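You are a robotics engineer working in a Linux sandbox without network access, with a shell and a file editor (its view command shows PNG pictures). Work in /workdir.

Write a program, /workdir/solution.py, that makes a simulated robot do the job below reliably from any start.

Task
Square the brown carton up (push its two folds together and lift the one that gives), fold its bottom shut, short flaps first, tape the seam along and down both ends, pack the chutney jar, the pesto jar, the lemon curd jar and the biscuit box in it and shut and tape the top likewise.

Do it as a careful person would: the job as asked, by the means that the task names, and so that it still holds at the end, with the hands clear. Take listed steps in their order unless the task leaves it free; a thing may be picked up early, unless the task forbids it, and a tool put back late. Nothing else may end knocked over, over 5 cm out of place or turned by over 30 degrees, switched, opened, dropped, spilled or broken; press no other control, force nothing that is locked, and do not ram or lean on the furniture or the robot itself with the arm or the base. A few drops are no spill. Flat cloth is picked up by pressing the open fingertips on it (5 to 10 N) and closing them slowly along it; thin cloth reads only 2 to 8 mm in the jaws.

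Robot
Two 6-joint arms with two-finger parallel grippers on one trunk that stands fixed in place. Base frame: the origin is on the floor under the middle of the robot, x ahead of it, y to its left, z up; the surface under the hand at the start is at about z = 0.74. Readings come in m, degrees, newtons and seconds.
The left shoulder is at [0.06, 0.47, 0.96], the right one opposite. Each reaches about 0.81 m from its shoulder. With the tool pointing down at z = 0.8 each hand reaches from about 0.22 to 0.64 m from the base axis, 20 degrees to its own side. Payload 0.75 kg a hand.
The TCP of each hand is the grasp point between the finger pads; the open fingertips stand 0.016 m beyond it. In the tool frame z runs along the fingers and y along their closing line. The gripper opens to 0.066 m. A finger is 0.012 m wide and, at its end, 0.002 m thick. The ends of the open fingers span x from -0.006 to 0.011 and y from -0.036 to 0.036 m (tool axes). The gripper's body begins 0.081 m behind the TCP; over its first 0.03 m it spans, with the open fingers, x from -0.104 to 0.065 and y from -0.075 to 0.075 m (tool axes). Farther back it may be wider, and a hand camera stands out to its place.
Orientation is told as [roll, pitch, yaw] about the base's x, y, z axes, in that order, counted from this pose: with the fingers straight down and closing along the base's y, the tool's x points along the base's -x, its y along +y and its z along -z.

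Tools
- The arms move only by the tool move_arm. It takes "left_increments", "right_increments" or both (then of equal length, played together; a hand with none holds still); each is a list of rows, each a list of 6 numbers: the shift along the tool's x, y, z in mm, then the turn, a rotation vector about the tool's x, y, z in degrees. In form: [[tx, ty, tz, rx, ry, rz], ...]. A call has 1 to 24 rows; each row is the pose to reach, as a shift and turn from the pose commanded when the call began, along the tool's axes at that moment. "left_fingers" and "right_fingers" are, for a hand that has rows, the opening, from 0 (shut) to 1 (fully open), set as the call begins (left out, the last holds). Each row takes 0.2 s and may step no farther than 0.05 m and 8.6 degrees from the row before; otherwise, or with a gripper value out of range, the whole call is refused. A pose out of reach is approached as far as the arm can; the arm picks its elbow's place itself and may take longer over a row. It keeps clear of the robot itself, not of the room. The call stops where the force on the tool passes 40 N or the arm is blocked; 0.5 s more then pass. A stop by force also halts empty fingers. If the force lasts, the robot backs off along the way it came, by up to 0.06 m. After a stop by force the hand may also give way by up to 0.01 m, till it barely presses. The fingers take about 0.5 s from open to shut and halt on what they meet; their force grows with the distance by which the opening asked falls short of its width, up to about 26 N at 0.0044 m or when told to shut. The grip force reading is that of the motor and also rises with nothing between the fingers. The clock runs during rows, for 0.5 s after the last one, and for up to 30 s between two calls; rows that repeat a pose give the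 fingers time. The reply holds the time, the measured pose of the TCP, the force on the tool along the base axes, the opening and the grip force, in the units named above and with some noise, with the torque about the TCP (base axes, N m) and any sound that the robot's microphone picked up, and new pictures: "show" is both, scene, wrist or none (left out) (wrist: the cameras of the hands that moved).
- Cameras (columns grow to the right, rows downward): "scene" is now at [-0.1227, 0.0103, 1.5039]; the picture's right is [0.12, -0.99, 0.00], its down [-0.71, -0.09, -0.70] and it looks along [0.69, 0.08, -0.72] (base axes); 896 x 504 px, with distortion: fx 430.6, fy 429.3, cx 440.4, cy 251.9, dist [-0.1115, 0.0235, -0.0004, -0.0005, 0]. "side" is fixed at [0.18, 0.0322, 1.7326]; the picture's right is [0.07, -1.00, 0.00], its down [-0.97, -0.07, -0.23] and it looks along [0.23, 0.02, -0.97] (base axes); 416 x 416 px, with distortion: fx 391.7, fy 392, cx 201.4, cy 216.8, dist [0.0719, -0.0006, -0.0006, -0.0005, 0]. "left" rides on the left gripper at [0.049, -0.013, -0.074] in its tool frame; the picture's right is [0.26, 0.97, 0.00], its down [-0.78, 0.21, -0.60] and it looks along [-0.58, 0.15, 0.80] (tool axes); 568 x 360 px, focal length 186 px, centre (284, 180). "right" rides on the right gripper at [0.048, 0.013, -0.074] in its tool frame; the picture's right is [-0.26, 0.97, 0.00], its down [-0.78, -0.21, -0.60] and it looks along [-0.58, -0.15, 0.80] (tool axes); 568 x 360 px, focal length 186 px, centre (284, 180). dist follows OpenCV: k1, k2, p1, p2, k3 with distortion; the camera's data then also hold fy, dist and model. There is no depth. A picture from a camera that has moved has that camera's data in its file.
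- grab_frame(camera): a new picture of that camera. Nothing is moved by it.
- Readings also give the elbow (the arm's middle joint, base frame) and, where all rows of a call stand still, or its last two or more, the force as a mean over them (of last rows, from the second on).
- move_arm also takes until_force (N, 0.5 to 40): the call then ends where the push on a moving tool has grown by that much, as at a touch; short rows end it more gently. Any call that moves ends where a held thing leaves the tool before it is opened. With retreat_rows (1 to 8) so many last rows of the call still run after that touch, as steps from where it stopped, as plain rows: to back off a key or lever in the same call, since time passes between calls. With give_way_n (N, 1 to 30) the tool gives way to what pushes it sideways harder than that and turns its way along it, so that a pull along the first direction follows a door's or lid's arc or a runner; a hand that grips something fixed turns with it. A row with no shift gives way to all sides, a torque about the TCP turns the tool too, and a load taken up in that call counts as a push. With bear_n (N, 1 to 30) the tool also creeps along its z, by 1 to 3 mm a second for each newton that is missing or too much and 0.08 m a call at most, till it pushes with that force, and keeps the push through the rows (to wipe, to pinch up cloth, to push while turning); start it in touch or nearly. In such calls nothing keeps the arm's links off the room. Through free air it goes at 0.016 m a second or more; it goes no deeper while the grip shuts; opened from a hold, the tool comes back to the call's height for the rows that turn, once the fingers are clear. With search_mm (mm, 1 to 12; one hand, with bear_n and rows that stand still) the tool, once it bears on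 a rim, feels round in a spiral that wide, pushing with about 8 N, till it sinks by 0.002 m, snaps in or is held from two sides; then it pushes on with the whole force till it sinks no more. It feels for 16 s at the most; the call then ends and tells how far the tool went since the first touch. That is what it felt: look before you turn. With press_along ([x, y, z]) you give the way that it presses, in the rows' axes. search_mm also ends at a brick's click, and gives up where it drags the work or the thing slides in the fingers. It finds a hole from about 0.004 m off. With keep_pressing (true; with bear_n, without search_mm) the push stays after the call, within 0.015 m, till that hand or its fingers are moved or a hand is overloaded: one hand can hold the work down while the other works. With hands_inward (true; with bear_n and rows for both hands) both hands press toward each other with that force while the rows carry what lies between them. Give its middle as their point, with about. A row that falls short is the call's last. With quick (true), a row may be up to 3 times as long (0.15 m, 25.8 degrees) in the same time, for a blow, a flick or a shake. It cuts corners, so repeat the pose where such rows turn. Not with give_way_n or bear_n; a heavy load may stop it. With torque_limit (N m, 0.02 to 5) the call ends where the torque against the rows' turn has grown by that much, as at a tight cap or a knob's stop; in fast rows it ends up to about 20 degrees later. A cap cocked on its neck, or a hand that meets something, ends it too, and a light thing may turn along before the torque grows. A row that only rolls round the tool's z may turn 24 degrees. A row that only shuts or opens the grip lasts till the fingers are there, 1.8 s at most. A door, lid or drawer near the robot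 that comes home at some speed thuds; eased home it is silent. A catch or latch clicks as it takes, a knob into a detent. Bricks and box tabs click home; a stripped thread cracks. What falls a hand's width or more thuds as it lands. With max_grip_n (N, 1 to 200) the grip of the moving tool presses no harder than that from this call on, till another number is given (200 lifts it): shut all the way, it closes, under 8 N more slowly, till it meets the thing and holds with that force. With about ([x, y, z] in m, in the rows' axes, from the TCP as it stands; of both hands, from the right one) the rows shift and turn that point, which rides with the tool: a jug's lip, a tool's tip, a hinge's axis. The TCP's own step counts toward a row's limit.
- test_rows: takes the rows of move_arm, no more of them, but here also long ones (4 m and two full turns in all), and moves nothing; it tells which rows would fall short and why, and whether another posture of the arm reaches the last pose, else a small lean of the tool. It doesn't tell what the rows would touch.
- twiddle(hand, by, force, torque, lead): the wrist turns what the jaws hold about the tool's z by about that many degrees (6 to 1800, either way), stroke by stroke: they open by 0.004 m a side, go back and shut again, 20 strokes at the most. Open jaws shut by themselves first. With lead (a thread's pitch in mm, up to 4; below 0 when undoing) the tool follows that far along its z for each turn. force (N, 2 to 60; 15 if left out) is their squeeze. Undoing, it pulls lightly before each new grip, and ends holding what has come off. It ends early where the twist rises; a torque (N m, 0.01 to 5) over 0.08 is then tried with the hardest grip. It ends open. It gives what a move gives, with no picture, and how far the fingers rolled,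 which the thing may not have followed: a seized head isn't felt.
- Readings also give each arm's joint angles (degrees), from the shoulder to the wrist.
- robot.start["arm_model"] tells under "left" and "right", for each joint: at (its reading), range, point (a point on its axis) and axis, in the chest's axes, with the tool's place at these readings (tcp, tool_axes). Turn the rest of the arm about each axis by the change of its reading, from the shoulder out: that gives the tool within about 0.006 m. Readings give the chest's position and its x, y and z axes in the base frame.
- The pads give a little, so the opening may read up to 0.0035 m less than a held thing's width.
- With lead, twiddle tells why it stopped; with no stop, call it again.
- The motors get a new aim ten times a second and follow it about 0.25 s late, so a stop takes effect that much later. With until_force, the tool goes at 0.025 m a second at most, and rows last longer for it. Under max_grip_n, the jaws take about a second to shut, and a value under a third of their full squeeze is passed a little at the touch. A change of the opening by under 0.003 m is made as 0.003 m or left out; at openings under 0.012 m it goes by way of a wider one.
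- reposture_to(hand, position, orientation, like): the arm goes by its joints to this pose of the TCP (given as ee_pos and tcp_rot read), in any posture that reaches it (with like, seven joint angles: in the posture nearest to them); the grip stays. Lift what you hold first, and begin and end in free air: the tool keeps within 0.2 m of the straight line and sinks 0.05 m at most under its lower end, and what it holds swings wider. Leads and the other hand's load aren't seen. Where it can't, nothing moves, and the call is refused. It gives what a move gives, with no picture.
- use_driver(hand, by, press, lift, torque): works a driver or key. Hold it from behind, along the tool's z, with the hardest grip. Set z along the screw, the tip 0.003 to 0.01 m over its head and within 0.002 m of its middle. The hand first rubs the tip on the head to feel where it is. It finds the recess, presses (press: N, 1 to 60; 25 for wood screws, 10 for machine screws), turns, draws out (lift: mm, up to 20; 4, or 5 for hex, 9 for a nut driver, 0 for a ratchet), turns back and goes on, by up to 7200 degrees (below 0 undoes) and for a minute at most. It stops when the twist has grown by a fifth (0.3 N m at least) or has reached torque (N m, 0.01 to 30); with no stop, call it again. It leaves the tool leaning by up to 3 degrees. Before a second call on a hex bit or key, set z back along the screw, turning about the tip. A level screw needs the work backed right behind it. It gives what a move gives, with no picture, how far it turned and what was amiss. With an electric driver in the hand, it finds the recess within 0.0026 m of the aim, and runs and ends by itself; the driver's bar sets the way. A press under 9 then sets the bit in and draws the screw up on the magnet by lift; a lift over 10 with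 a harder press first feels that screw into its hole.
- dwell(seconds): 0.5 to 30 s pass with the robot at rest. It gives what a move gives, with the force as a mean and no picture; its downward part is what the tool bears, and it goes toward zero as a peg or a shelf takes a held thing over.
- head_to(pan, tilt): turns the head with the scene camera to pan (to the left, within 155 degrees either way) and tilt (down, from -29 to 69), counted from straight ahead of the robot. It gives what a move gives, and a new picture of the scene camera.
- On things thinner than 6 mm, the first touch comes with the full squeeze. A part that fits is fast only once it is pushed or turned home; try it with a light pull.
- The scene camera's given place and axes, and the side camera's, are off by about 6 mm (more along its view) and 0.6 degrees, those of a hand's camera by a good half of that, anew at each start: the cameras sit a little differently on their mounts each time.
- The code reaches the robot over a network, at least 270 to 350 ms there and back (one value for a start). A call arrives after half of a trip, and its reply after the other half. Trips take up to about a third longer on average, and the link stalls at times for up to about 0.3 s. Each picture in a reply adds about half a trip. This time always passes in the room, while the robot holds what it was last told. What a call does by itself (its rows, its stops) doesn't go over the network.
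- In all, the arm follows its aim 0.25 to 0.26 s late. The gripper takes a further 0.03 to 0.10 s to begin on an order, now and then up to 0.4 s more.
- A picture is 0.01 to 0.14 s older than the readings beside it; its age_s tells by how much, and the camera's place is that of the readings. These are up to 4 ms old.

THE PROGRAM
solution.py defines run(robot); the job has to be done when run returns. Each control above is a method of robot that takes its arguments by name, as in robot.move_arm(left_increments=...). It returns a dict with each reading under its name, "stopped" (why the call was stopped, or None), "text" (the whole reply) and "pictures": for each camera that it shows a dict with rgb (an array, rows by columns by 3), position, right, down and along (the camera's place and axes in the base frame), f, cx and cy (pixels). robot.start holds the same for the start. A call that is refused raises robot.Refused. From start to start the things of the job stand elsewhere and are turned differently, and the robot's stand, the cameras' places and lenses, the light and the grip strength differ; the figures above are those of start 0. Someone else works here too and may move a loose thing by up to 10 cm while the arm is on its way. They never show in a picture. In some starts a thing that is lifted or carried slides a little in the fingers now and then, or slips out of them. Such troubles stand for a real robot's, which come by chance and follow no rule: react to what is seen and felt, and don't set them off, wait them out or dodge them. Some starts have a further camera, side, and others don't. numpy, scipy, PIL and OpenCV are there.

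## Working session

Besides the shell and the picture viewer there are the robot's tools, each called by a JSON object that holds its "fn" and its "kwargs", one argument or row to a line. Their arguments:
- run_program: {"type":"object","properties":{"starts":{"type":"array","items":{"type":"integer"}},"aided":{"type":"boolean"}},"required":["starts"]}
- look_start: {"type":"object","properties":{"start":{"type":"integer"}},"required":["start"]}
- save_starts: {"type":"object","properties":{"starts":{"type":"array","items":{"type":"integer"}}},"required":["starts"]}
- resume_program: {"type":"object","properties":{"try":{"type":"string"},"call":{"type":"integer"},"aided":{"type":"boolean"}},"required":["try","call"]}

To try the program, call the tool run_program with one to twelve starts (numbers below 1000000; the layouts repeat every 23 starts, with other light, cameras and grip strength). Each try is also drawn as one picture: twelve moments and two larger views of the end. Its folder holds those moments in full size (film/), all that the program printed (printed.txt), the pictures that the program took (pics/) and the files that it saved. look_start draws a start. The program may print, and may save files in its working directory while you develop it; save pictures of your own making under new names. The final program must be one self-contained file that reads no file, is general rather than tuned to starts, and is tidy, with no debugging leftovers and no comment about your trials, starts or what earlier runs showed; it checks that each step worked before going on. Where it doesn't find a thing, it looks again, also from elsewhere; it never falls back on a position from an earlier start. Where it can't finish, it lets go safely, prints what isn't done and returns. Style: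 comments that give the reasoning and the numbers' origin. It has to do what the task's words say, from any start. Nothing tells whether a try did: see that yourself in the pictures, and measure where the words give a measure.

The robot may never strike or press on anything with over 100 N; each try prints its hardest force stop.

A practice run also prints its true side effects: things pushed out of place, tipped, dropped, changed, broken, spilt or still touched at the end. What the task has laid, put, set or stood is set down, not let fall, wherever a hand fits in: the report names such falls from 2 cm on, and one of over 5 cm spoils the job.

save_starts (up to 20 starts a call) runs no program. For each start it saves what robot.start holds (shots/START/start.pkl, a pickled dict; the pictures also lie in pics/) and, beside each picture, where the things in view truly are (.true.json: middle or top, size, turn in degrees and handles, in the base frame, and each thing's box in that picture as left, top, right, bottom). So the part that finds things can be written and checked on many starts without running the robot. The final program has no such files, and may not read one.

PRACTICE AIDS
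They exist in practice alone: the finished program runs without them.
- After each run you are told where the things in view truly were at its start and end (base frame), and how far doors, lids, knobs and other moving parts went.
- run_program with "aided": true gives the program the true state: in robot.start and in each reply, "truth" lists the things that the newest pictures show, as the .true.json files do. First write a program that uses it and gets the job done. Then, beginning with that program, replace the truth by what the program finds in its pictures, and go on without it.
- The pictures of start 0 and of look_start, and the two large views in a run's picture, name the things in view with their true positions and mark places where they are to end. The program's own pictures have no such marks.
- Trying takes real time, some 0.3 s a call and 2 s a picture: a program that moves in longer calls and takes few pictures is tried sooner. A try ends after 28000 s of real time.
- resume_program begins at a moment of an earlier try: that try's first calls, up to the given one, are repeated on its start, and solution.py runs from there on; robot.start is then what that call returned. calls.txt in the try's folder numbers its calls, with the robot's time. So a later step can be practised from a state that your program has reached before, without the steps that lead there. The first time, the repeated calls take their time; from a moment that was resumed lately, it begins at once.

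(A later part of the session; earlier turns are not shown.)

```bash
cd /workdir && cat src/e_flaps.py src/f_tape.py src/g_turn.py
```

```text
# ----------------------------------------------------------------------------
# Folding the upper flaps.  They spring back to half their angle, and the empty carton slides at 0.5 N, so a
# hand always holds what is folded and takes up the other one's push.
# ----------------------------------------------------------------------------
def squared(carton):
    """The standing carton, exactly level and square."""
    along = unit(flat(carton.along))
    return carton.but(axes=np.column_stack([along, np.cross(Z, along), Z]), corner=90.0)


def on_flap(carton, side, angle, radius, clear=0.0):
    """The point `clear` off the outer face of a flap that is bent by `angle`, `radius` from its crease."""
    crease, outward = carton.crease(side)
    return crease + turn(np.cross(outward, Z), angle) @ (Z * radius + outward * clear)


def against(carton, side, angle):
    """The direction that folds this flap further."""
    return on_flap(carton, side, angle, 0, -1) - carton.crease(side)[0]


def nip(carton, side, angle, back, tilt, offset):
    """The hand that pinches a flap, leaning by `tilt` in its plane toward `back`, where its camera is."""
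    flap = on_flap(carton, side, angle, 1) - carton.crease(side)[0]
    s, c = np.sin(np.radians(tilt)), np.cos(np.radians(tilt))
    return tips_at(on_flap(carton, side, angle, 0.034) + back * offset, tool_axes(-flap * c - back * s, back * c - flap * s))


def backed(pose, by):
    return pose[0] - pose[1][:, 2] * by, pose[1]


def take_flaps(job, holds):
    """Pinch flaps with {arm: function that gives its pose on a carton}.  Returns the carton as last seen."""
    body = job.body
    for _ in range(3):
        for arm, hold in holds.items():
            body.travel({arm: backed(hold(job.carton), 0.07)}, fingers={arm: 0.8})
        carton = job.locate(STANDING)
        body.place({arm: backed(hold(carton), 0.05) for arm, hold in holds.items()})
        body.move({arm: hold(carton) for arm, hold in holds.items()}, step=0.015)
        body.grip(dict.fromkeys(holds, 0))
        if all(map(holds_card, holds)):
            return carton
        leave_flaps(body, *holds)
    raise Failed("the hands do not get hold of the flaps")


def leave_flaps(body, *arms):
    body.grip(dict.fromkeys(arms, 0.7))
    body.move({arm: backed(arm.goal, 0.06) for arm in arms})


def loosen_short_flaps(job):
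    """Bend each stiff short flap in a pinch: a push would shear the open tube."""
    body, right = job.body, job.body.right
    for side in (FAR, NEAR):
        def hold(carton, angle=None):
            back = np.cross(Z, carton.wall(NEAR)[1])
            return nip(carton, side, carton.upper[side] if angle is None else angle, back, 15, -0.015)

        if job.carton.upper[side] < 10:
            carton = take_flaps(job, {right: hold})
            body.move({right: [hold(carton, angle) for angle in (10, 20, 31, 42, 33, 25)]}, step=0.01, swing=4)
            leave_flaps(body, right)
            job.carton.upper[side] = 18
    job.locate(STANDING)


def slide(body, arm, point):
    """Bring pressed fingertips over `point`: friction holds them back by several millimetres."""
    for _ in range(5):
        miss = flat(point - arm.tips)
        if np.linalg.norm(miss) < 0.0015:
            break
        body.move({arm: arm.shifted(miss * 0.9)}, step=0.008)
    body.move({arm: arm.shifted(-flat(arm.lag) * 0.7)})


def fold_short_flaps(job):
    """Push both short flaps in together, which squares the tube, and leave the right hand holding both.

    Their edges end up 52 mm apart, and its open fingers span 66.
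    """
    body = job.body
    left, right = body.arms
    carton = squared(job.locate(STANDING))
    a, s = carton.along, carton.side

    def hands(angle):
        """The left fingertips push the near flap, and the pad of a right finger the far one."""
        near = min(max(angle, angle * 1.2), 96)
        radii = np.interp(angle, (-42, -15, 30), (0.07, 0.06, 0.05)), np.interp(angle, (-42, -15), (0.066, 0.058))
        return {left: tips_at(on_flap(carton, NEAR, near, radii[0], 0.005), leaning(-a, np.interp(near, (-25, 30), (65, 40)))),
                right: tips_at(on_flap(carton, FAR, angle, radii[1]) + a * 0.0345 + s * 0.015 + Z * 0.002, tool_axes(-Z, s))}

    first = min(*carton.upper[:2], 20) - 14
    for arm in (right, left):
        point, axes = hands(first)[arm]
        body.travel({arm: (point + Z * 0.05, axes)}, fingers={arm: arm is right})
    body.place(hands(first), step=0.015)
    for angle in (-15, 5, 25, 45, 60, 75, 88):
        if angle > first + 5:
            body.move(hands(angle), push={left: against(carton, NEAR, angle) * 4, right: against(carton, FAR, angle) * 4},
                      step=0.01)
    for _ in range(5):  # near 80 degrees the flaps' corners catch on the long walls' rims
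        high = [arm for arm in body.arms if arm.tips[2] > carton.mouth[2] + 0.006]
        if high:
            body.move({arm: arm.shifted(-Z * 0.0045) for arm in high})
    carton = squared(job.locate(HELD, guess=carton.but(upper=(90, 90, *carton.upper[2:]))))
    slide(body, right, carton.mouth + carton.side * 0.018)
    body.move({left: [left.shifted(Z * 0.03 + a * 0.02), left.shifted(Z * 0.11 + a * 0.08)]}, push={left: 0 * Z})
    body.move({right: right.shifted(-Z * 0.003)}, push={right: -Z * 5})
    body.move({left: left.shifted(Y * 0.12 + Z * 0.04)})
    body.travel({left: PARKED})


def fold_left_flap(job):
    """Half shut, the left flap keeps the short ones down, and the right hand can leave from under it."""
    body = job.body
    left, right = body.arms
    carton = squared(job.locate(HELD))
    a, s = carton.along, carton.side

    def hand(angle):
        lean = np.clip(130 - angle, 50, 78)  # low, to pass under the right hand
        return tips_at(on_flap(carton, LEFT, angle, np.interp(angle, (-48, -20), (0.07, 0.063)), 0.004),
                       tool_axes(leaning(s, lean)[:, 2], a))

    first = min(carton.upper[LEFT], -8) - 22
    point, axes = hand(first)
    body.travel({left: (point + Z * 0.05 - s * 0.03, axes)}, fingers={left: 0})
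    body.place({left: hand(first)})
    for angle in (-20, -5, 5, 15, 25, 35, 44, 52):
        body.move({left: hand(angle)}, push={left: against(carton, LEFT, angle) * 3}, step=0.01)
    carton.upper[LEFT] = 48
    if job.locate(HELD, guess=carton).upper[LEFT] < 30:
        raise Failed("the left flap jams")
    body.move({right: right.shifted(Z * 0.1 + s * 0.02)}, push={right: 0 * Z})
    for angle in (62, 75, 90, 97):
        body.move({left: hand(angle)}, push={left: against(carton, LEFT, angle) * 4}, step=0.01)
    body.move({left: left.shifted(-Z * 0.002)}, push={left: -Z * 6})  # from 10 N on, shut fingertips pierce the card
    job.carton.upper[LEFT] = 90


def fold_right_flap(job):
    body, right = job.body, job.body.right
    body.move({right: right.shifted(job.carton.side * 0.08 + Z * 0.02)}, fingers={right: 0})
    carton = squared(job.locate(HELD))
    a, s = carton.along, carton.side

    def hand(angle):
        axes = turn(s, -12) @ turn(a, -np.interp(angle, (-45, -15, 12), (55, 48, 30))) @ tool_axes(-Z, a)
        return tips_at(on_flap(carton, RIGHT, angle, np.interp(angle, (-45, -15), (0.07, 0.06)), 0.004) - a * 0.03, axes)

    first = min(carton.upper[RIGHT], 0) - 16
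    point, axes = hand(first)
    body.travel({right: (point + Z * 0.05, axes)})
    body.place({right: hand(first)}, step=0.015)
    # A crease that has never been bent takes 7 N at about 16 degrees.
    for angle, force in ((-15, 3), (3, 4), (12, 7), (20, 7), (30, 5), (45, 4), (60, 4), (75, 4), (90, 4), (94, 6)):
        if angle > first + 5:
            body.move({right: hand(angle)}, push={right: against(carton, RIGHT, angle) * force}, step=0.01)
    job.carton.upper[RIGHT] = 90


def hold_seam(job):
    """The left hand lets its flap spring up and comes down on it again, open, astride the seam's near end."""
    body = job.body
    left, right = body.arms
    carton = squared(job.locate(HELD))
    a, s = carton.along, carton.side

    def hand(angle, radius, roll=12):
        axes = turn(a, roll) @ leaning(-a, 35)  # rolled, so that the left finger comes down first
        return tips_at(on_flap(carton, LEFT, angle, radius, 0.005) + a * 0.062 + axes[:, 1] * np.sign(axes[:, 1] @ s) * 0.034, axes)

    body.move({left: [left.shifted(Z * 0.03 - s * 0.005), left.shifted(Z * 0.07 - s * 0.04)]}, push={left: 0 * Z}, step=0.012)
    body.move({left: left.shifted(Z * 0.03 + a * 0.04)}, fingers={left: 1})
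    point, axes = hand(25, 0.055)
    body.travel({left: (point + Z * 0.03, axes)})
    body.place({left: hand(28, 0.055)}, step=0.015)
    body.move({left: [hand(50, 0.052), hand(70, 0.048), hand(88, 0.044)]}, push={left: -Z * 3}, step=0.01)
    body.move({left: hand(96, 0.042, 0)}, push={left: -Z * 9}, step=0.01)
    body.move({right: right.shifted(Z * 0.1 + s * 0.05)}, push={right: 0 * Z})
    body.move({right: right.shifted(Z * 0.05 + s * 0.05)}, fingers={right: 1})
    if job.locate(HELD).upper[2:].min() < 78:
        raise Failed("the flaps do not lie flat")


def fold_flaps(job):
    for step in (fold_short_flaps, fold_left_flap, fold_right_flap, hold_seam):
        step(job)


# ----------------------------------------------------------------------------
# Taping.  Lifted by the front of its handle, the gun swings nose down between the pads till the handle's tail
# rests against the gripper.  That is the same seat every time.
# ----------------------------------------------------------------------------
GUN_AXES = turn(Y, -47) @ np.diag([1.0, -1.0, -1.0])  # its nose, its left and the roller's axle, in the tool's frame
ROLLER = GUN_AXES @ vec(0.194, -0.0325, 0.013)
GUN_LOAD = 2.0, ROLLER + GUN_AXES @ vec(-0.11, 0.05, 0)


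def gun_grasp(job, lift=0.0):
    """The right hand on the lying gun's handle, or on the way up from it, on which the roller stays put.

    The hand leans a little to keep the wrist bent, and turns off the handle's line where the wrist's range ends.
    """
    front, nose = job.gun
    point = flat(front) - nose * (0.03 - np.interp(lift, (0.03, 0.12), (0, 0.04))) + Z * (TABLE + 0.026 + lift)
    for skew in sorted(range(-14, 15), key=abs):
        way = turn(Z, skew) @ nose
        axes = tool_axes(leaning(way, 8)[:, 2], way)
        rolls = [job.body.right.postures((flat(point) + Z * z, axes))[0] for z in (TABLE + 0.026, TABLE + 0.15)]
        if all(room(q - job.body.right.offsets) > 2 for q in rolls) and rolls[0][5] * rolls[1][5] > 0:
            return point, axes
    raise Failed("the right hand cannot reach the tape gun")


def take_gun(job):
    body, right = job.body, job.body.right
    for _ in range(3):
        body.travel({right: ASIDE}, fingers={right: 1})
        job.seek_gun()
        point, axes = gun_grasp(job)
        body.travel({right: (point + Z * 0.17, axes)})
        found = find_gun(job.eyes.look("right"), job.gun[0], 0.2)
        if found is None or np.linalg.norm(flat(found[0] - job.gun[0])) > 0.025:
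            continue
        job.gun = found
        point, axes = gun_grasp(job)
        body.travel({right: (point + Z * 0.05, axes)})
        body.place({right: (point, axes)}, step=0.012)
        body.grip({right: 0}, max_grip_n=200)
        if 0.018 < right.gap < 0.027:
            right.load = GUN_LOAD
            body.move({right: [(gun_grasp(job, lift)[0], axes) for lift in (0.06, 0.12, 0.22)]}, step=0.012)
            right.nose = ROLLER
            return
        body.grip({right: 1})
        body.move({right: right.shifted(Z * 0.15)})
    raise Failed("the right hand does not get hold of the tape gun")


def return_gun(job):
    body, right = job.body, job.body.right
    axes = gun_grasp(job)[1]
    body.travel({right: (gun_grasp(job, 0.22)[0], axes)})
    right.nose, right.load = Z * TIP, (0.0, Z)
    body.move({right: [(gun_grasp(job, lift)[0], axes) for lift in (0.12, 0.06, 0.002)]}, step=0.01)
    body.grip({right: 1})
    body.move({right: right.shifted(Z * 0.15)})
    body.travel({right: PARKED})


def roller_at(carton, along, height, slope, roll=0.0):
    """The hand's pose that has the roller's middle `along` the seam and `height` over the shut flaps.

    The handle stands `slope` degrees up from the way of travel; `roll` turns the gun about the seam.
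    """
    a, s = carton.along, carton.side
    nose = -turn(s, -slope) @ a
    axes = turn(a, roll) @ np.column_stack([nose, np.cross(s, nose), s]) @ GUN_AXES.T
    return carton.centre + a * along + Z * (HEIGHT / 2 + BOARD / 2 + height) - axes @ ROLLER, axes


def lay_tape(job):
    """Roll the tape up the far wall, along the seam and down the near wall, and cut it there.

    The roller (12 mm radius) touches a wall 115 mm from the middle.  The gun lays tape only while its handle
    is within 110 degrees of the way of travel, and each piece is heard to rip off the roll.
    """
    body = job.body
    left, right = body.arms
    carton = squared(job.locate(HELD))
    a, s = carton.along, carton.side

    def roll(*stages, push=None, **options):
        body.move({right: [roller_at(carton, *stage) for stage in stages]}, step=0.005, swing=3,
                  push=None if push is None else {right: push}, **options)

    point, axes = roller_at(carton, -0.19, 0.07, 105)
    body.travel({right: (point + s * 0.05, axes)})
    body.place({right: roller_at(carton, -0.145, -0.038, 105)})
    body.place({right: roller_at(carton, -0.128, -0.038, 105)})
    roll((-0.104, -0.038, 105), push=a * 5, rest=2)
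    roll((-0.104, 0.02, 105))
    roll((-0.095, 0.02, 100), push=0 * Z)  # pressed down any sooner, the roller catches on the edge
    roll((-0.095, 0.008, 100), push=-Z * 4)
    roll((-0.005, 0.008, 100))

    # Half taped, the flaps stay shut: the left hand leaves the seam and holds the carton by its left edge.
    body.move({left: [left.shifted(Z * 0.03 + a * 0.01), left.shifted(Z * 0.05 + a * 0.05 - s * 0.08),
                      left.shifted(Z * 0.05 + a * 0.05 - s * 0.16)]}, push={left: 0 * Z}, step=0.015)
    point, axes = tips_at(on_flap(carton, LEFT, 90, 0.019, 0.002) - a * 0.04, leaning(s, 50))
    body.travel({left: (point + Z * 0.04 - s * 0.05, axes)})
    body.place({left: (point + Z * 0.02, axes)})
    body.move({left: (point, axes)}, push={left: -Z * 8}, step=0.006)

    roll((0.03, 0.008, 85), (0.06, 0.008, 65), (0.095, 0.008, 47))
    roll((0.13, 0.010, 33), push=-Z)
    roll((0.135, -0.004, 16, 8), push=0 * Z)
    roll((0.111, -0.008, 16, 8), push=-a * 5)
    # On the low, upright carton the gripper meets the robot's platform at a depth of 38 mm.
    for depth in (0.014, 0.02, 0.026, 0.032):
        roll((0.111, -depth, 16, 8))
    roll((0.115, -0.034, 55))  # the blade meets the tape at about 48 degrees
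    body.move({right: [roller_at(carton, 0.145, -0.025, 52), roller_at(carton, 0.145, 0.06, 60)]}, push={right: 0 * Z}, step=0.01)
    body.move({right: right.shifted(s * 0.15 + Z * 0.05)})
    body.move({left: [left.shifted(Z * 0.03), left.shifted(Z * 0.1 - s * 0.08)]}, push={left: 0 * Z}, step=0.012)
    body.travel({left: PARKED})


def tape_seam(job):
    for step in (take_gun, lay_tape, return_gun):
        step(job)


# ----------------------------------------------------------------------------
# Turning the carton upright and opening its top for the hand.
# ----------------------------------------------------------------------------
def turn_over(job):
    """Squeeze the long walls and turn the carton half round between the hands.

    The right hand's open fingertips stand square on their wall and grip it; the left one's shut, slanting tips
    slide on theirs and are only the pivot.
    """
    body = job.body
    left, right = body.arms
    level, lifted = TABLE + 0.103, TABLE + 0.172  # by its centre of gravity; high enough for its corners to swing
    landed = TABLE + 2 * (HEIGHT / 2 + FLAP + 0.001 - 0.103) + 0.103 - FLAP + BOARD / 2

    def hands(place, yaw, roll, height, gap=0.0):
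        # The right hand begins and ends rolled by 45 degrees, and its wrist is raised a little, or it would
        # meet the table.  The left one leans far enough to clear the carton, but keeps its camera above the jars.
        a, s = heading(yaw), heading(yaw + 90)
        middle, half = flat(place) + Z * height, WIDTH / 2 + BOARD + gap
        back = turn(s, roll - 45) @ a
        return {right: tips_at(middle + s * half, tool_axes(-s - back * back[2] * 0.17, back)),
                left: tips_at(middle - s * half, leaning(s, np.interp(height, (level, lifted), (44, 58))))}

    def squeeze(yaw, force):
        return {left: heading(yaw + 90) * force, right: heading(yaw + 90) * -force}

    for _ in range(3):
        start = job.locate(TAPED).centre, bearing(job.carton.along) % 360
        body.travel(hands(*start, 0, 0.97, 0.05), fingers={left: 0, right: 1})
        body.place(hands(*start, 0, level, 0.02))
        if np.linalg.norm(job.locate(TAPED).centre - start[0]) < 0.006:
            break
        body.move(hands(*start, 0, 0.97, 0.05))
    body.move(hands(*start, 0, level), step=0.006)
    body.move({}, push=squeeze(start[1], 7), rest=2)
    body.move(hands(*start, 0, level + 0.028), step=0.01)
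    end = job.free_place(0.08, 0.38, -0.07, 0.02), 170
    body.move(hands(*end, 0, lifted), push=squeeze(end[1], 7), step=0.01, swing=4)
    for roll in (45, 90, 135, 180):
        body.move(hands(*end, roll, lifted), step=0.01)
    body.move(hands(*end, 180, landed + 0.02), step=0.01, swing=4)
    body.move(hands(*end, 180, landed), step=0.006)
    body.move(hands(*end, 180, landed + 0.002, 0.02), push=squeeze(end[1], 0), step=0.008)
    body.move(hands(*end, 180, 0.97, 0.05))
    body.travel({left: PARKED, right: PARKED})
    job.locate(STANDING, guess=standing(end[0], heading(end[1]), shut=True))


def spread_flaps(job):
    """Carry the carton by its long flaps to where it is packed, and bend all four flaps out by 55 degrees.

    They come back to about 27, which lets the hand in.  Opposite flaps are bent together, or the carton would rise.
    """
    body = job.body
    left, right = body.arms

    def long_hold(arm, carton, angle=None):
        side, tilt, offset = (LEFT, 10, 0.025) if arm is left else (RIGHT, -15, -0.01)
        return nip(carton, side, carton.upper[side] if angle is None else angle, carton.along, tilt, offset)

    def short_hold(arm, carton, angle=None):
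        side, back, tilt, offset = (NEAR, -carton.side, 10, 0) if arm is left else (FAR, carton.side, 19, 0.01)
        return nip(carton, side, carton.upper[side] if angle is None else angle, back, tilt, offset)

    def bend(hold, stages):
        body.move({arm: [hold(arm, *stage) for stage in stages] for arm in body.arms}, step=0.01, swing=4)

    carton = take_flaps(job, {arm: functools.partial(long_hold, arm) for arm in (right, left)})
    goal = standing(job.free_place(0.06, 0.34, -0.055, 0.015), ALONG, shut=True)
    raised = changes(height=0.008)
    bend(long_hold, [(carton.changed(raised), -10), (goal.changed(raised), -15), (goal, -35), (goal, -56), (goal, -28)])
    leave_flaps(body, left, right)
    body.move({arm: arm.shifted(Z * 0.03) for arm in body.arms})
    body.travel({left: PARKED})
    job.locate(STANDING, guess=goal.but(upper=(0, 0, -26, -26)))
    carton = take_flaps(job, {arm: functools.partial(short_hold, arm) for arm in (right, left)})
    bend(short_hold, [(carton, angle) for angle in (-15, -30, -42, -54, -40, -28)])
    leave_flaps(body, left, right)
    body.travel({left: PARKED, right: PARKED})
    job.locate(STANDING, guess=carton.but(upper=-26))
```

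```bash
cd /workdir && cat src/b_vision.py src/b_vision2.py
```

```text
# ----------------------------------------------------------------------------
# The carton: a parallelogram of four walls with a flap at either end of each.
# ----------------------------------------------------------------------------
TABLE = 0.74
LENGTH, WIDTH, HEIGHT, FLAP, BOARD = 0.2, 0.15, 0.101, 0.074, 0.0035
NEAR, FAR, RIGHT, LEFT = range(4)  # the sides of the standing carton, as the robot sees them
SLOT = 0.003  # a flap is this much shorter than its wall at either end


class Carton:
    """`axes` are the long walls' direction, the one across them and the tube's axis.

    `corner` is the angle between the walls, 90 being square.  `upper` and `lower` hold the flaps'
    angles, by side: 0 in line with the wall, 90 shut.
    """

    def __init__(self, centre, axes, corner=90.0, upper=0.0, lower=0.0):
        self.centre, self.axes, self.corner = centre, axes, corner
        self.upper, self.lower = np.ones(4) * upper, np.ones(4) * lower
        self.along, self.side, self.up = axes.T

    def changed(self, by):
        """by: as changes() gives it.  A change of the corner leaves the left wall where it is."""
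        axes, corner = spin(by[3:6]) @ self.axes, self.corner + by[6]
        centre = self.centre + by[:3] + axes @ (heading(corner) - heading(self.corner)) * WIDTH / 2
        return Carton(centre, axes, corner, self.upper + by[7:11], self.lower + by[11:])

    def but(self, **parts):
        return Carton(**{name: getattr(self, name) for name in ("centre", "axes", "corner", "upper", "lower")} | parts)

    def carried(self, start, end):
        """The carton after the hand that holds it has gone from the pose `start` to the pose `end`."""
        change = end[1] @ start[1].T
        return self.but(centre=end[0] + change @ (self.centre - start[0]), axes=change @ self.axes)

    @property
    def mouth(self):
        """The middle between the upper short flaps' creases."""
        return self.centre + self.up * (HEIGHT / 2 - BOARD)

    def wall(self, side):
        """Middle of the board, outward direction and half the length of a wall."""
        short = self.axes @ heading(self.corner)
        offset, outward, half = ((self.along * LENGTH / 2, np.cross(short, self.up), WIDTH / 2) if side < RIGHT
                                 else (short * WIDTH / 2, self.side, LENGTH / 2))
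        sign = -1 if side % 2 else 1
        return self.centre + (offset + outward * BOARD / 2) * sign, outward * sign, half

    def crease(self, side, end=1):
        """Middle of a flap's crease and the direction out of the box.  Short flaps fold one board lower."""
        middle, outward, _ = self.wall(side)
        return middle + self.up * end * (HEIGHT / 2 - BOARD * (side < RIGHT)), outward

    def boards(self):
        """Middles, axes (length, height, thickness) and half sizes of the twelve boards."""
        middles, axes, halves = [], [], []
        for side in range(4):
            middle, outward, half = self.wall(side)
            length = np.cross(self.up, outward)
            middles.append(middle)
            axes.append([length, self.up, outward])
            halves.append([half, HEIGHT / 2 - BOARD * (side < RIGHT), BOARD / 2])
            for end, angle in ((1, self.upper[side]), (-1, self.lower[side])):
                s, c = np.sin(np.radians(angle)), np.cos(np.radians(angle))
                flap = self.up * end * c - outward * s
                middles.append(middle + self.up * end * halves[side * 3][1] + flap * (FLAP / 2 + 0.001))
                axes.append([length, flap, outward * c + self.up * end * s])
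                halves.append([half - SLOT, FLAP / 2, BOARD / 2])
        return np.array(middles), np.array(axes), np.array(halves)


def lying(origin, across, corner=2.0):
    """The carton on its left wall, whose middle is over `origin`; at 2 degrees it is flat, as it comes."""
    axes = np.column_stack([across, Z, np.cross(across, Z)])
    return Carton(flat(origin) + Z * (TABLE + BOARD) + axes @ heading(corner) * WIDTH / 2, axes, corner)


def standing(place, along, shut=False):
    """The square carton on the edges of its lower flaps, or on its shut bottom."""
    height = TABLE + HEIGHT / 2 + (BOARD / 2 if shut else FLAP + 0.001)
    return Carton(flat(place) + Z * height, np.column_stack([along, np.cross(Z, along), Z]), lower=90.0 * shut)


def changes(shift=0.0, height=0.0, tilt=0.0, yaw=0.0, corner=0.0, upper=0.0, lower=0.0):
    """A carton's 15 freedoms (m and degrees), as a change or as how far each is in doubt."""
    return np.r_[np.ones(2) * shift, height, tilt, tilt, yaw, corner, np.ones(4) * upper, np.ones(4) * lower]


def board_points(boards, which, local):
    middles, axes, halves = boards
    return middles[which] + np.einsum("nij,ni->nj", axes[which], local * halves[which])


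def first_hit(boards, eye, rays):
    """In lengths of each ray, where it first meets a board; infinite if nowhere."""
    middles, axes, halves = boards
    start = np.einsum("bij,bj->bi", axes, eye - middles)
    slope = np.einsum("bij,nj->nbi", axes, rays) + 1e-12
    ends = (-halves - start) / slope, (halves - start) / slope
    enter, leave = np.minimum(*ends).max(2), np.maximum(*ends).min(2)
    return np.where((enter < leave) & (enter > 0), enter, np.inf).min(1)


# ----------------------------------------------------------------------------
# Pictures.
# ----------------------------------------------------------------------------
class View:
    """One picture, with its camera's pose: `axes` has the picture's right, down and along as columns."""

    def __init__(self, picture, camera, arm=None):
        self.camera, self.arm, self.joints = camera, arm, arm and arm.told_joints
        rgb = cv2.GaussianBlur(np.asarray(picture["rgb"], np.float32), (0, 0), 0.7)
        # Table and walls are nearly white: scaled to a grey of 180, they take out cast and exposure.
        pale = rgb[(rgb[..., 2] > 100) & (rgb[..., 0] < 1.45 * rgb[..., 2])]
        self.rgb = rgb * 180 / (np.median(pale, 0) if len(pale) > 3000 else np.float32((185, 172, 152)))
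        self.focus = vec(picture["f"], picture.get("fy", picture["f"]))
        self.middle = vec(picture["cx"], picture["cy"]) - 0.5
        self.lens = vec(*picture.get("dist", [0] * 5))
        axes = np.column_stack([picture["right"], picture["down"], picture["along"]])
        self.told = self.pose = vec(*picture["position"]), Rotation.from_matrix(axes).as_matrix()

    def corrected(self, errors):
        """The camera's pose, given the shift and turn of its mount and then its arm's joint offsets."""
        eye, axes = self.arm.corrected(self.told, self.joints, errors[6:]) if self.arm else self.told
        return eye + axes @ errors[:3], axes @ spin(errors[3:6])

    def project(self, points, pose=None):
        eye, axes = pose or self.pose
        local = (np.atleast_2d(points) - eye) @ axes
        x, y = np.clip(local[:, :2] / np.maximum(local[:, 2:], 1e-3), -2, 2).T
        k1, k2, p1, p2, k3 = self.lens
        r = x * x + y * y
        radial = 1 + r * (k1 + r * (k2 + r * k3))
        return np.column_stack([x * radial + 2 * p1 * x * y + p2 * (r + 2 * x * x),
                                y * radial + 2 * p2 * x * y + p1 * (r + 2 * y * y)]) * self.focus + self.middle

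    def rays(self, pixels):
        plain = (np.reshape(pixels, (-1, 1, 2)) - self.middle) / self.focus
        plain = cv2.undistortPoints(plain, np.eye(3), self.lens).reshape(-1, 2)
        return np.column_stack([plain, np.ones(len(plain))]) @ self.pose[1].T

    def at_height(self, pixels, z):
        eye, rays = self.pose[0], self.rays(pixels)
        return eye + rays * (z - eye[2]) / rays[:, 2:]

    def sample(self, image, pixels):
        """Values of `image` at an array of pixels; not a number outside the picture."""
        maps = np.asarray(pixels, np.float32)
        return cv2.remap(image, maps[..., 0], maps[..., 1], cv2.INTER_LINEAR, borderValue=(np.nan,) * 3)

    def outline(self, boards):
        """Points of the boards' edges that lie against the background, and the outward way in the picture."""
        middles, axes, halves = boards
        which, local, tangent, outward = [], [], [], []
        for board in range(len(middles)):
            for run, across in ((0, 1), (1, 0)):
                count = int(halves[board, run] / 0.003)
                for sign in (1, -1):
                    points = np.zeros((count, 3))
                    points[:, run], points[:, across] = (np.arange(count) + 0.5) / count * 2 - 1, sign
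                    which += [board] * count
                    local.append(points)
                    tangent += [axes[board, run]] * count
                    outward += [axes[board, across] * sign] * count
        which, local, tangent, outward = np.array(which), np.vstack(local), np.array(tangent), np.array(outward)
        eye = self.pose[0]
        away = np.cross(tangent, board_points(boards, which, local) - eye)
        away *= (np.sign((away * outward).sum(1)) / np.linalg.norm(away, axis=1))[:, None]
        local[:, 2] = np.sign((away * axes[which, 2]).sum(1))  # of a board's two faces, the one that shows outermost
        points = board_points(boards, which, local)
        pixels = self.project(points)
        run = self.project(points + tangent * 0.001) - pixels
        normals = run[:, ::-1] * (1, -1) / (np.linalg.norm(run, axis=1, keepdims=True) + 1e-9)
        normals *= np.sign(((self.project(points + away * 0.001) - pixels) * normals).sum(1))[:, None]
        depth = (points - eye) @ self.pose[1][:, 2]
        keep = (depth > 0.03) & (pixels > 3).all(1) & (pixels < np.array(self.rgb.shape[1::-1]) - 4).all(1)
        for beyond in (0.5, 2.5, 5):
            rays = points + away * (depth * beyond / self.focus[0])[:, None] - eye
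            keep[keep] = np.isinf(first_hit(boards, eye, rays[keep]))
        return which[keep], local[keep], pixels[keep], normals[keep]

    def edges(self, pixels, normals, reach):
        """How far along its normal each point is from a step from brown to paler, how clear that is, and
        whether something black is at the point.

        The step is sought in the blue channel, in which card and table differ most.  It needs brown on
        its inner side, which leaves out the black robot.
        """
        if not len(pixels):
            return np.zeros(0), np.zeros(0), np.zeros(0, bool)
        steps = np.arange(-reach - 6, reach + 7)
        lines = pixels[:, None] + normals[:, None] * steps[:, None]
        aside = normals[:, None, ::-1] * (1, -1)
        red, _, blue = np.moveaxis(sum(self.sample(self.rgb, lines + aside * k) for k in (-1, 0, 1)) / 3, 2, 0)
        tint = np.log((red + 6) / (blue + 6))

        def shifted(values, by):
            return values[:, 6 + by:values.shape[1] - 6 + by]

        rise = shifted(blue, 1) - shifted(blue, -1)
        brown = np.fmax.reduce([shifted(tint, k) for k in (-2, -3, -4, -6)])
        paler = np.clip((brown - shifted(tint, 3) - 0.12) / 0.15, 0, 1) * (brown > 0.25)
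        clear = np.nan_to_num(np.clip(rise / (shifted(blue, 2) + 10) / 0.25, 0, 1) * paler)
        rise = np.nan_to_num(rise)
        peak = (rise >= np.roll(rise, 1, 1)) & (rise > np.roll(rise, -1, 1))
        peak[:, [0, -1]] = False
        best = np.argmax(clear * peak * np.exp(-(steps[6:-6] / reach) ** 2), 1)
        rows = np.arange(len(best))
        before, here, after = (rise[rows, np.clip(best + k, 0, 2 * reach)] for k in (-1, 0, 1))
        fine = np.clip((before - after) / (2 * (before - 2 * here + after) - 1e-6), -0.5, 0.5)
        black = (red < 75) & (tint < 0.25)
        return best - reach + fine, (clear * peak)[rows, best], black[:, reach + 2:reach + 11].any(1)

    def brown(self):
        """1 where the picture has the colour of card, -1 where not, 0 where the black robot may hide it."""
        red, green, blue = np.moveaxis(np.log(self.rgb + 6), 2, 0)
        tint = red - blue
        card = (tint > 0.27) & (tint < 0.9) & (red - green > 0.28 * tint) & (red - green < 0.6 * tint)
        return np.where(card, 1, np.where(self.rgb.max(2) < 75, 0, -1)).astype(np.float32)

    def silhouette(self, boards):
        mask = np.zeros(self.rgb.shape[:2], np.uint8)
        corners = np.array(list(itertools.product((-1, 1), repeat=3)))
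        for board in range(len(boards[0])):
            pixels = self.project(board_points(boards, np.full(8, board), corners))
            cv2.fillConvexPoly(mask, cv2.convexHull(np.round(pixels).astype(np.int32)), 1)
        return mask

    def search(self, carton, span, swing):
        """The carton, moved by up to `span` pixels and `swing` degrees, where it covers the most brown."""
        brown, found = np.pad(self.brown(), span, constant_values=-1), []
        for yaw in np.arange(-swing, swing + 1, 5):
            guess = carton.changed(changes(yaw=yaw))
            for reach in (span, 8):  # the second round takes out what perspective has changed
                mask = self.silhouette(guess.boards())
                x, y, w, h = cv2.boundingRect(mask)
                window = brown[y + span - reach:y + span + reach + h, x + span - reach:x + span + reach + w]
                cover = cv2.matchTemplate(window, mask[y:y + h, x:x + w].astype(np.float32), cv2.TM_CCORR)
                _, score, _, best = cv2.minMaxLoc(cover)
                there = self.at_height(self.project(guess.centre) + best - reach, guess.centre[2])[0]
                guess = guess.changed(changes(shift=(there - guess.centre)[:2]))
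            found.append((score, guess))
        return max(found, key=lambda entry: entry[0])[1]


class Eyes:
    """The cameras, with what is known of their errors."""

    # Doubt in a mount (m, degrees; twice as much along the view) and in the joints' readings, as the robot's
    # description gives it, and what calibration leaves over in a single picture.
    SCENE_DOUBT = vec(0.006, 0.006, 0.01, 0.6, 0.6, 0.6, 0, 0, 0, 0, 0, 0)
    HAND_DOUBT = vec(0.003, 0.003, 0.006, 0.35, 0.35, 0.35, 1.0, 0.5, 0.5, 2.5, 1.5, 2.5)
    SLACK = np.repeat((0.001, 0.2, 0), (3, 3, 6))

    def __init__(self, body):
        self.body = body
        self.errors = {camera: np.zeros(12) for camera in ("scene", "left", "right")}

    def look(self, camera="scene"):
        picture = self.body.call("grab_frame", camera=camera)["pictures"][camera]
        view = View(picture, camera, getattr(self.body, camera, None))
        view.pose = view.corrected(self.errors[camera])
        return view

    def fit(self, carton, doubt, views, reaches=(14, 10, 7, 5, 4, 3), learn=False):
        """Bring the carton's outline onto the edges in the pictures; with `learn`, the cameras' errors too.

        Returns the carton and, for each picture, the share of its unhidden outline that lies on an edge.
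        """
        cameras = list(self.errors)
        scale = np.concatenate([doubt, self.SCENE_DOUBT * learn, *[self.HAND_DOUBT * learn] * 2,
                                *(self.SLACK * (1 if view.arm else 0.3) for view in views)])
        state = np.zeros(len(scale))  # in units of the doubt, so that its own weight is 1
        for reach in reaches:
            now = state * scale
            boards = carton.changed(now[:15]).boards()
            nudged = {i: carton.changed(now[:15] + np.eye(15)[i] * doubt * 0.01).boards() for i in np.flatnonzero(doubt)}
            slopes, misses, weights, shares = [], [], [], []
            for index, view in enumerate(views):
                own, slack = 15 + 12 * cameras.index(view.camera), 51 + 12 * index
                errors = self.errors[view.camera] + now[own:own + 12] + now[slack:slack + 12]
                view.pose = view.corrected(errors)
                which, local, pixels, normals = view.outline(boards)
                points = board_points(boards, which, local)
                slope = np.zeros((len(points), len(scale)))
                for i, other in nudged.items():
                    slope[:, i] = ((view.project(board_points(other, which, local)) - pixels) * normals).sum(1) * 100
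                for first, i in itertools.product((own, slack), range(12)):
                    if scale[first + i]:
                        pose = view.corrected(errors + np.eye(12)[i] * scale[first + i] * 0.01)
                        slope[:, first + i] = ((view.project(points, pose) - pixels) * normals).sum(1) * 100
                miss, clear, hidden = view.edges(pixels, normals, reach)
                slopes.append(slope), misses.append(miss), weights.append(clear)
                shares.append(((clear > 0.3) & (abs(miss) < 1.5)).sum() / ((clear > 0.3) | ~hidden).sum().clip(30))
            slope, miss, clear = map(np.concatenate, (slopes, misses, weights))
            step = np.zeros(len(scale))
            for noise in reach / vec(1, 2, 4, 6):  # edges that disagree with the rest count less and less
                weighted = slope.T * clear / (noise ** 2 + (miss - slope @ step) ** 2) / 4
                step = np.linalg.solve(weighted @ slope + np.eye(len(scale)), weighted @ miss - state)
            state += step
        for index, camera in enumerate(cameras):
            self.errors[camera] = self.errors[camera] + (state * scale)[15 + 12 * index:27 + 12 * index]
        return carton.changed((state * scale)[:15]), np.array(shares)


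# ----------------------------------------------------------------------------
# The other things.  Each is sought in a plan: the picture as it would fall on the level of the thing's top.
# ----------------------------------------------------------------------------
TRAY_FLOOR = TABLE + 0.004
JAR = vec(0.052, 0.069)  # width between the jaws, height
BISCUITS = vec(0.045, 0.06)


class Plan:
    """A square of `half` metres around `centre` at 1 mm a pixel; rows run along x, columns along y."""

    def __init__(self, view, centre, half):
        self.half = round(half * 1000)
        self.centre = centre
        cells = np.indices((2 * self.half + 1,) * 2).reshape(2, -1).T
        pixels = view.project(self.point(cells)).reshape(2 * self.half + 1, -1, 2)
        self.log = np.log(np.nan_to_num(view.sample(view.rgb, pixels)) + 6)
        self.red, self.green, self.blue = np.moveaxis(self.log, 2, 0)

    def point(self, cells):
        return self.centre + (np.asarray(cells) - self.half) / 1000 @ np.eye(3)[:2]

    def blobs(self, mask, least):
        """Middle, long direction, length and width of each patch of at least `least` square millimetres."""
        labels, count = ndimage.label(cv2.morphologyEx(mask.astype(np.uint8), cv2.MORPH_OPEN, np.ones((3, 3))))
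        for label in 1 + np.flatnonzero(np.bincount(labels.ravel(), minlength=count + 1)[1:] >= least):
            points = self.point(np.argwhere(labels == label))
            way = np.linalg.eigh(np.cov(points.T))[1][:, 2]
            across = np.cross(Z, way)
            ends = np.percentile(points @ np.column_stack([way, across]), (0.5, 99.5), axis=0)
            yield way * ends[:, 0].mean() + across * ends[:, 1].mean() + Z * self.centre[2], way, *(ends[1] - ends[0])


def best_cell(score):
    return np.array(np.unravel_index(score.argmax(), score.shape))


def find_jars(view, around, half):
    """The middles of the lids: smooth golden discs of 24 mm radius with an edge all round."""
    plan = Plan(view, flat(around) + Z * (TRAY_FLOOR + JAR[1]), half)
    smooth = cv2.GaussianBlur(plan.log, (0, 0), 1)
    slope = np.sqrt(sum(np.gradient(smooth, axis=axis) ** 2 for axis in (0, 1)).sum(2))
    edge = slope / (slope + 0.06)
    tint, orange = plan.red - plan.blue, plan.red - plan.green
    gold = (tint > 0.2) & (orange > -0.12) & (orange < 0.33 * tint)
    radius = np.hypot(*np.indices((61, 61)) - 30)

    def mean(values, where):
        return cv2.filter2D(values.astype(np.float32), -1, where / where.sum(), borderType=cv2.BORDER_CONSTANT)

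    score = (mean(edge, abs(radius - 24) < 1) - mean(edge, radius < 19)) * mean(gold, radius < 20) ** 2
    found = []
    while score.max() > 0.33:
        cell = best_cell(score)
        found.append(plan.point(cell))
        cv2.circle(score, cell[::-1].tolist(), 45, 0, -1)
    return found


def find_biscuits(view, around, half):
    """Middle and long direction of the biscuit box's top: pale, with a dark frame of 39 by 72 mm."""
    plan = Plan(view, flat(around) + Z * (TRAY_FLOOR + BISCUITS[1]), half)
    tint = plan.red - plan.blue
    layers = np.dstack([tint, (tint < 0.25) & (plan.blue > np.log(100))]).astype(np.float32)

    def match(yaw):
        turning = cv2.getRotationMatrix2D((plan.half,) * 2, -yaw, 1)
        brown, white = np.moveaxis(cv2.warpAffine(layers, turning, layers.shape[:2]), 2, 0)
        steps = []
        for axis, size, frame in ((0, (30, 3), 36), (1, (3, 62), 19)):
            line = cv2.blur(brown, size)
            steps += [np.roll(line, sign * frame, axis) - np.roll(line, sign * (frame - 6), axis) for sign in (1, -1)]
        score = np.prod(np.clip(steps, 0, 0.3), 0) ** 0.25 * cv2.blur(white, (29, 61)) ** 2
        cell = best_cell(score)
        return score.max(), yaw, (cv2.invertAffineTransform(turning) @ (*cell[::-1], 1))[::-1]

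    rough = max(map(match, range(-90, 90, 6)), key=lambda entry: entry[0])[1]
    score, yaw, cell = max(map(match, range(rough - 4, rough + 5)), key=lambda entry: entry[0])
    return [(plan.point(cell), heading(yaw))] if score > 0.17 else []


def find_tray(view):
    """Points round the rim of the green tray."""
    plan = Plan(view, vec(0.5, 0.15, TABLE + 0.01), 0.36)
    green = (plan.green - plan.red > 0.15) & (plan.green - plan.blue > 0.05)
    green = ndimage.binary_opening(green, iterations=2)
    labels = ndimage.label(ndimage.maximum_filter(green, 61))[0] * green  # what stands on it cuts it in pieces
    cells = np.argwhere(labels == 1 + np.bincount(labels.ravel(), minlength=2)[1:].argmax())
    return rim(plan.point(cv2.boxPoints(cv2.minAreaRect(cells.astype(np.float32))))) if len(cells) > 3000 else None


def rim(corners):
    return np.vstack([np.linspace(a, b, 20) for a, b in zip(corners, np.roll(corners, 1, 0))])


def find_gun(view, around, half):
    """The front end of the tape gun's red handle (21 by 131 mm) and the way from there to its nose.

    The roll's red hub tells which end is the front.  From afar the handle's flank shows too, so it is
    sought at half its height; from close above, at its top.
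    """
    plan = Plan(view, flat(around) + Z * (TABLE + (0.04 if view.arm else 0.029)), half)
    blobs = list(plan.blobs((plan.red - plan.green > 0.33) & (plan.green - plan.blue < 0.5 * (plan.red - plan.green)), 600))
    for (middle, way, length, width), (hub, *_) in itertools.permutations(blobs, 2):
        if 0.11 < length < 0.175 and width < 0.07 and 0.08 < abs((hub - middle) @ way) < 0.17:
            way = way * np.sign((hub - middle) @ way)
            return middle + way * (length / 2 if view.arm else 0.066), way
    return None


def find_table_edge(view):
    """How far ahead the table begins: coming toward the robot, the first darkening right across it."""
    plan = Plan(view, vec(0.25, -0.1, TABLE), 0.3)
    pale = np.where(plan.red - plan.blue < 0.25, plan.blue, np.nan)
    drop = np.nanmedian(pale[238:388] - plan.blue[230:380], axis=1)
    return plan.point((234 + np.flatnonzero(drop > 0.2).max(initial=0), 0))[0]
```

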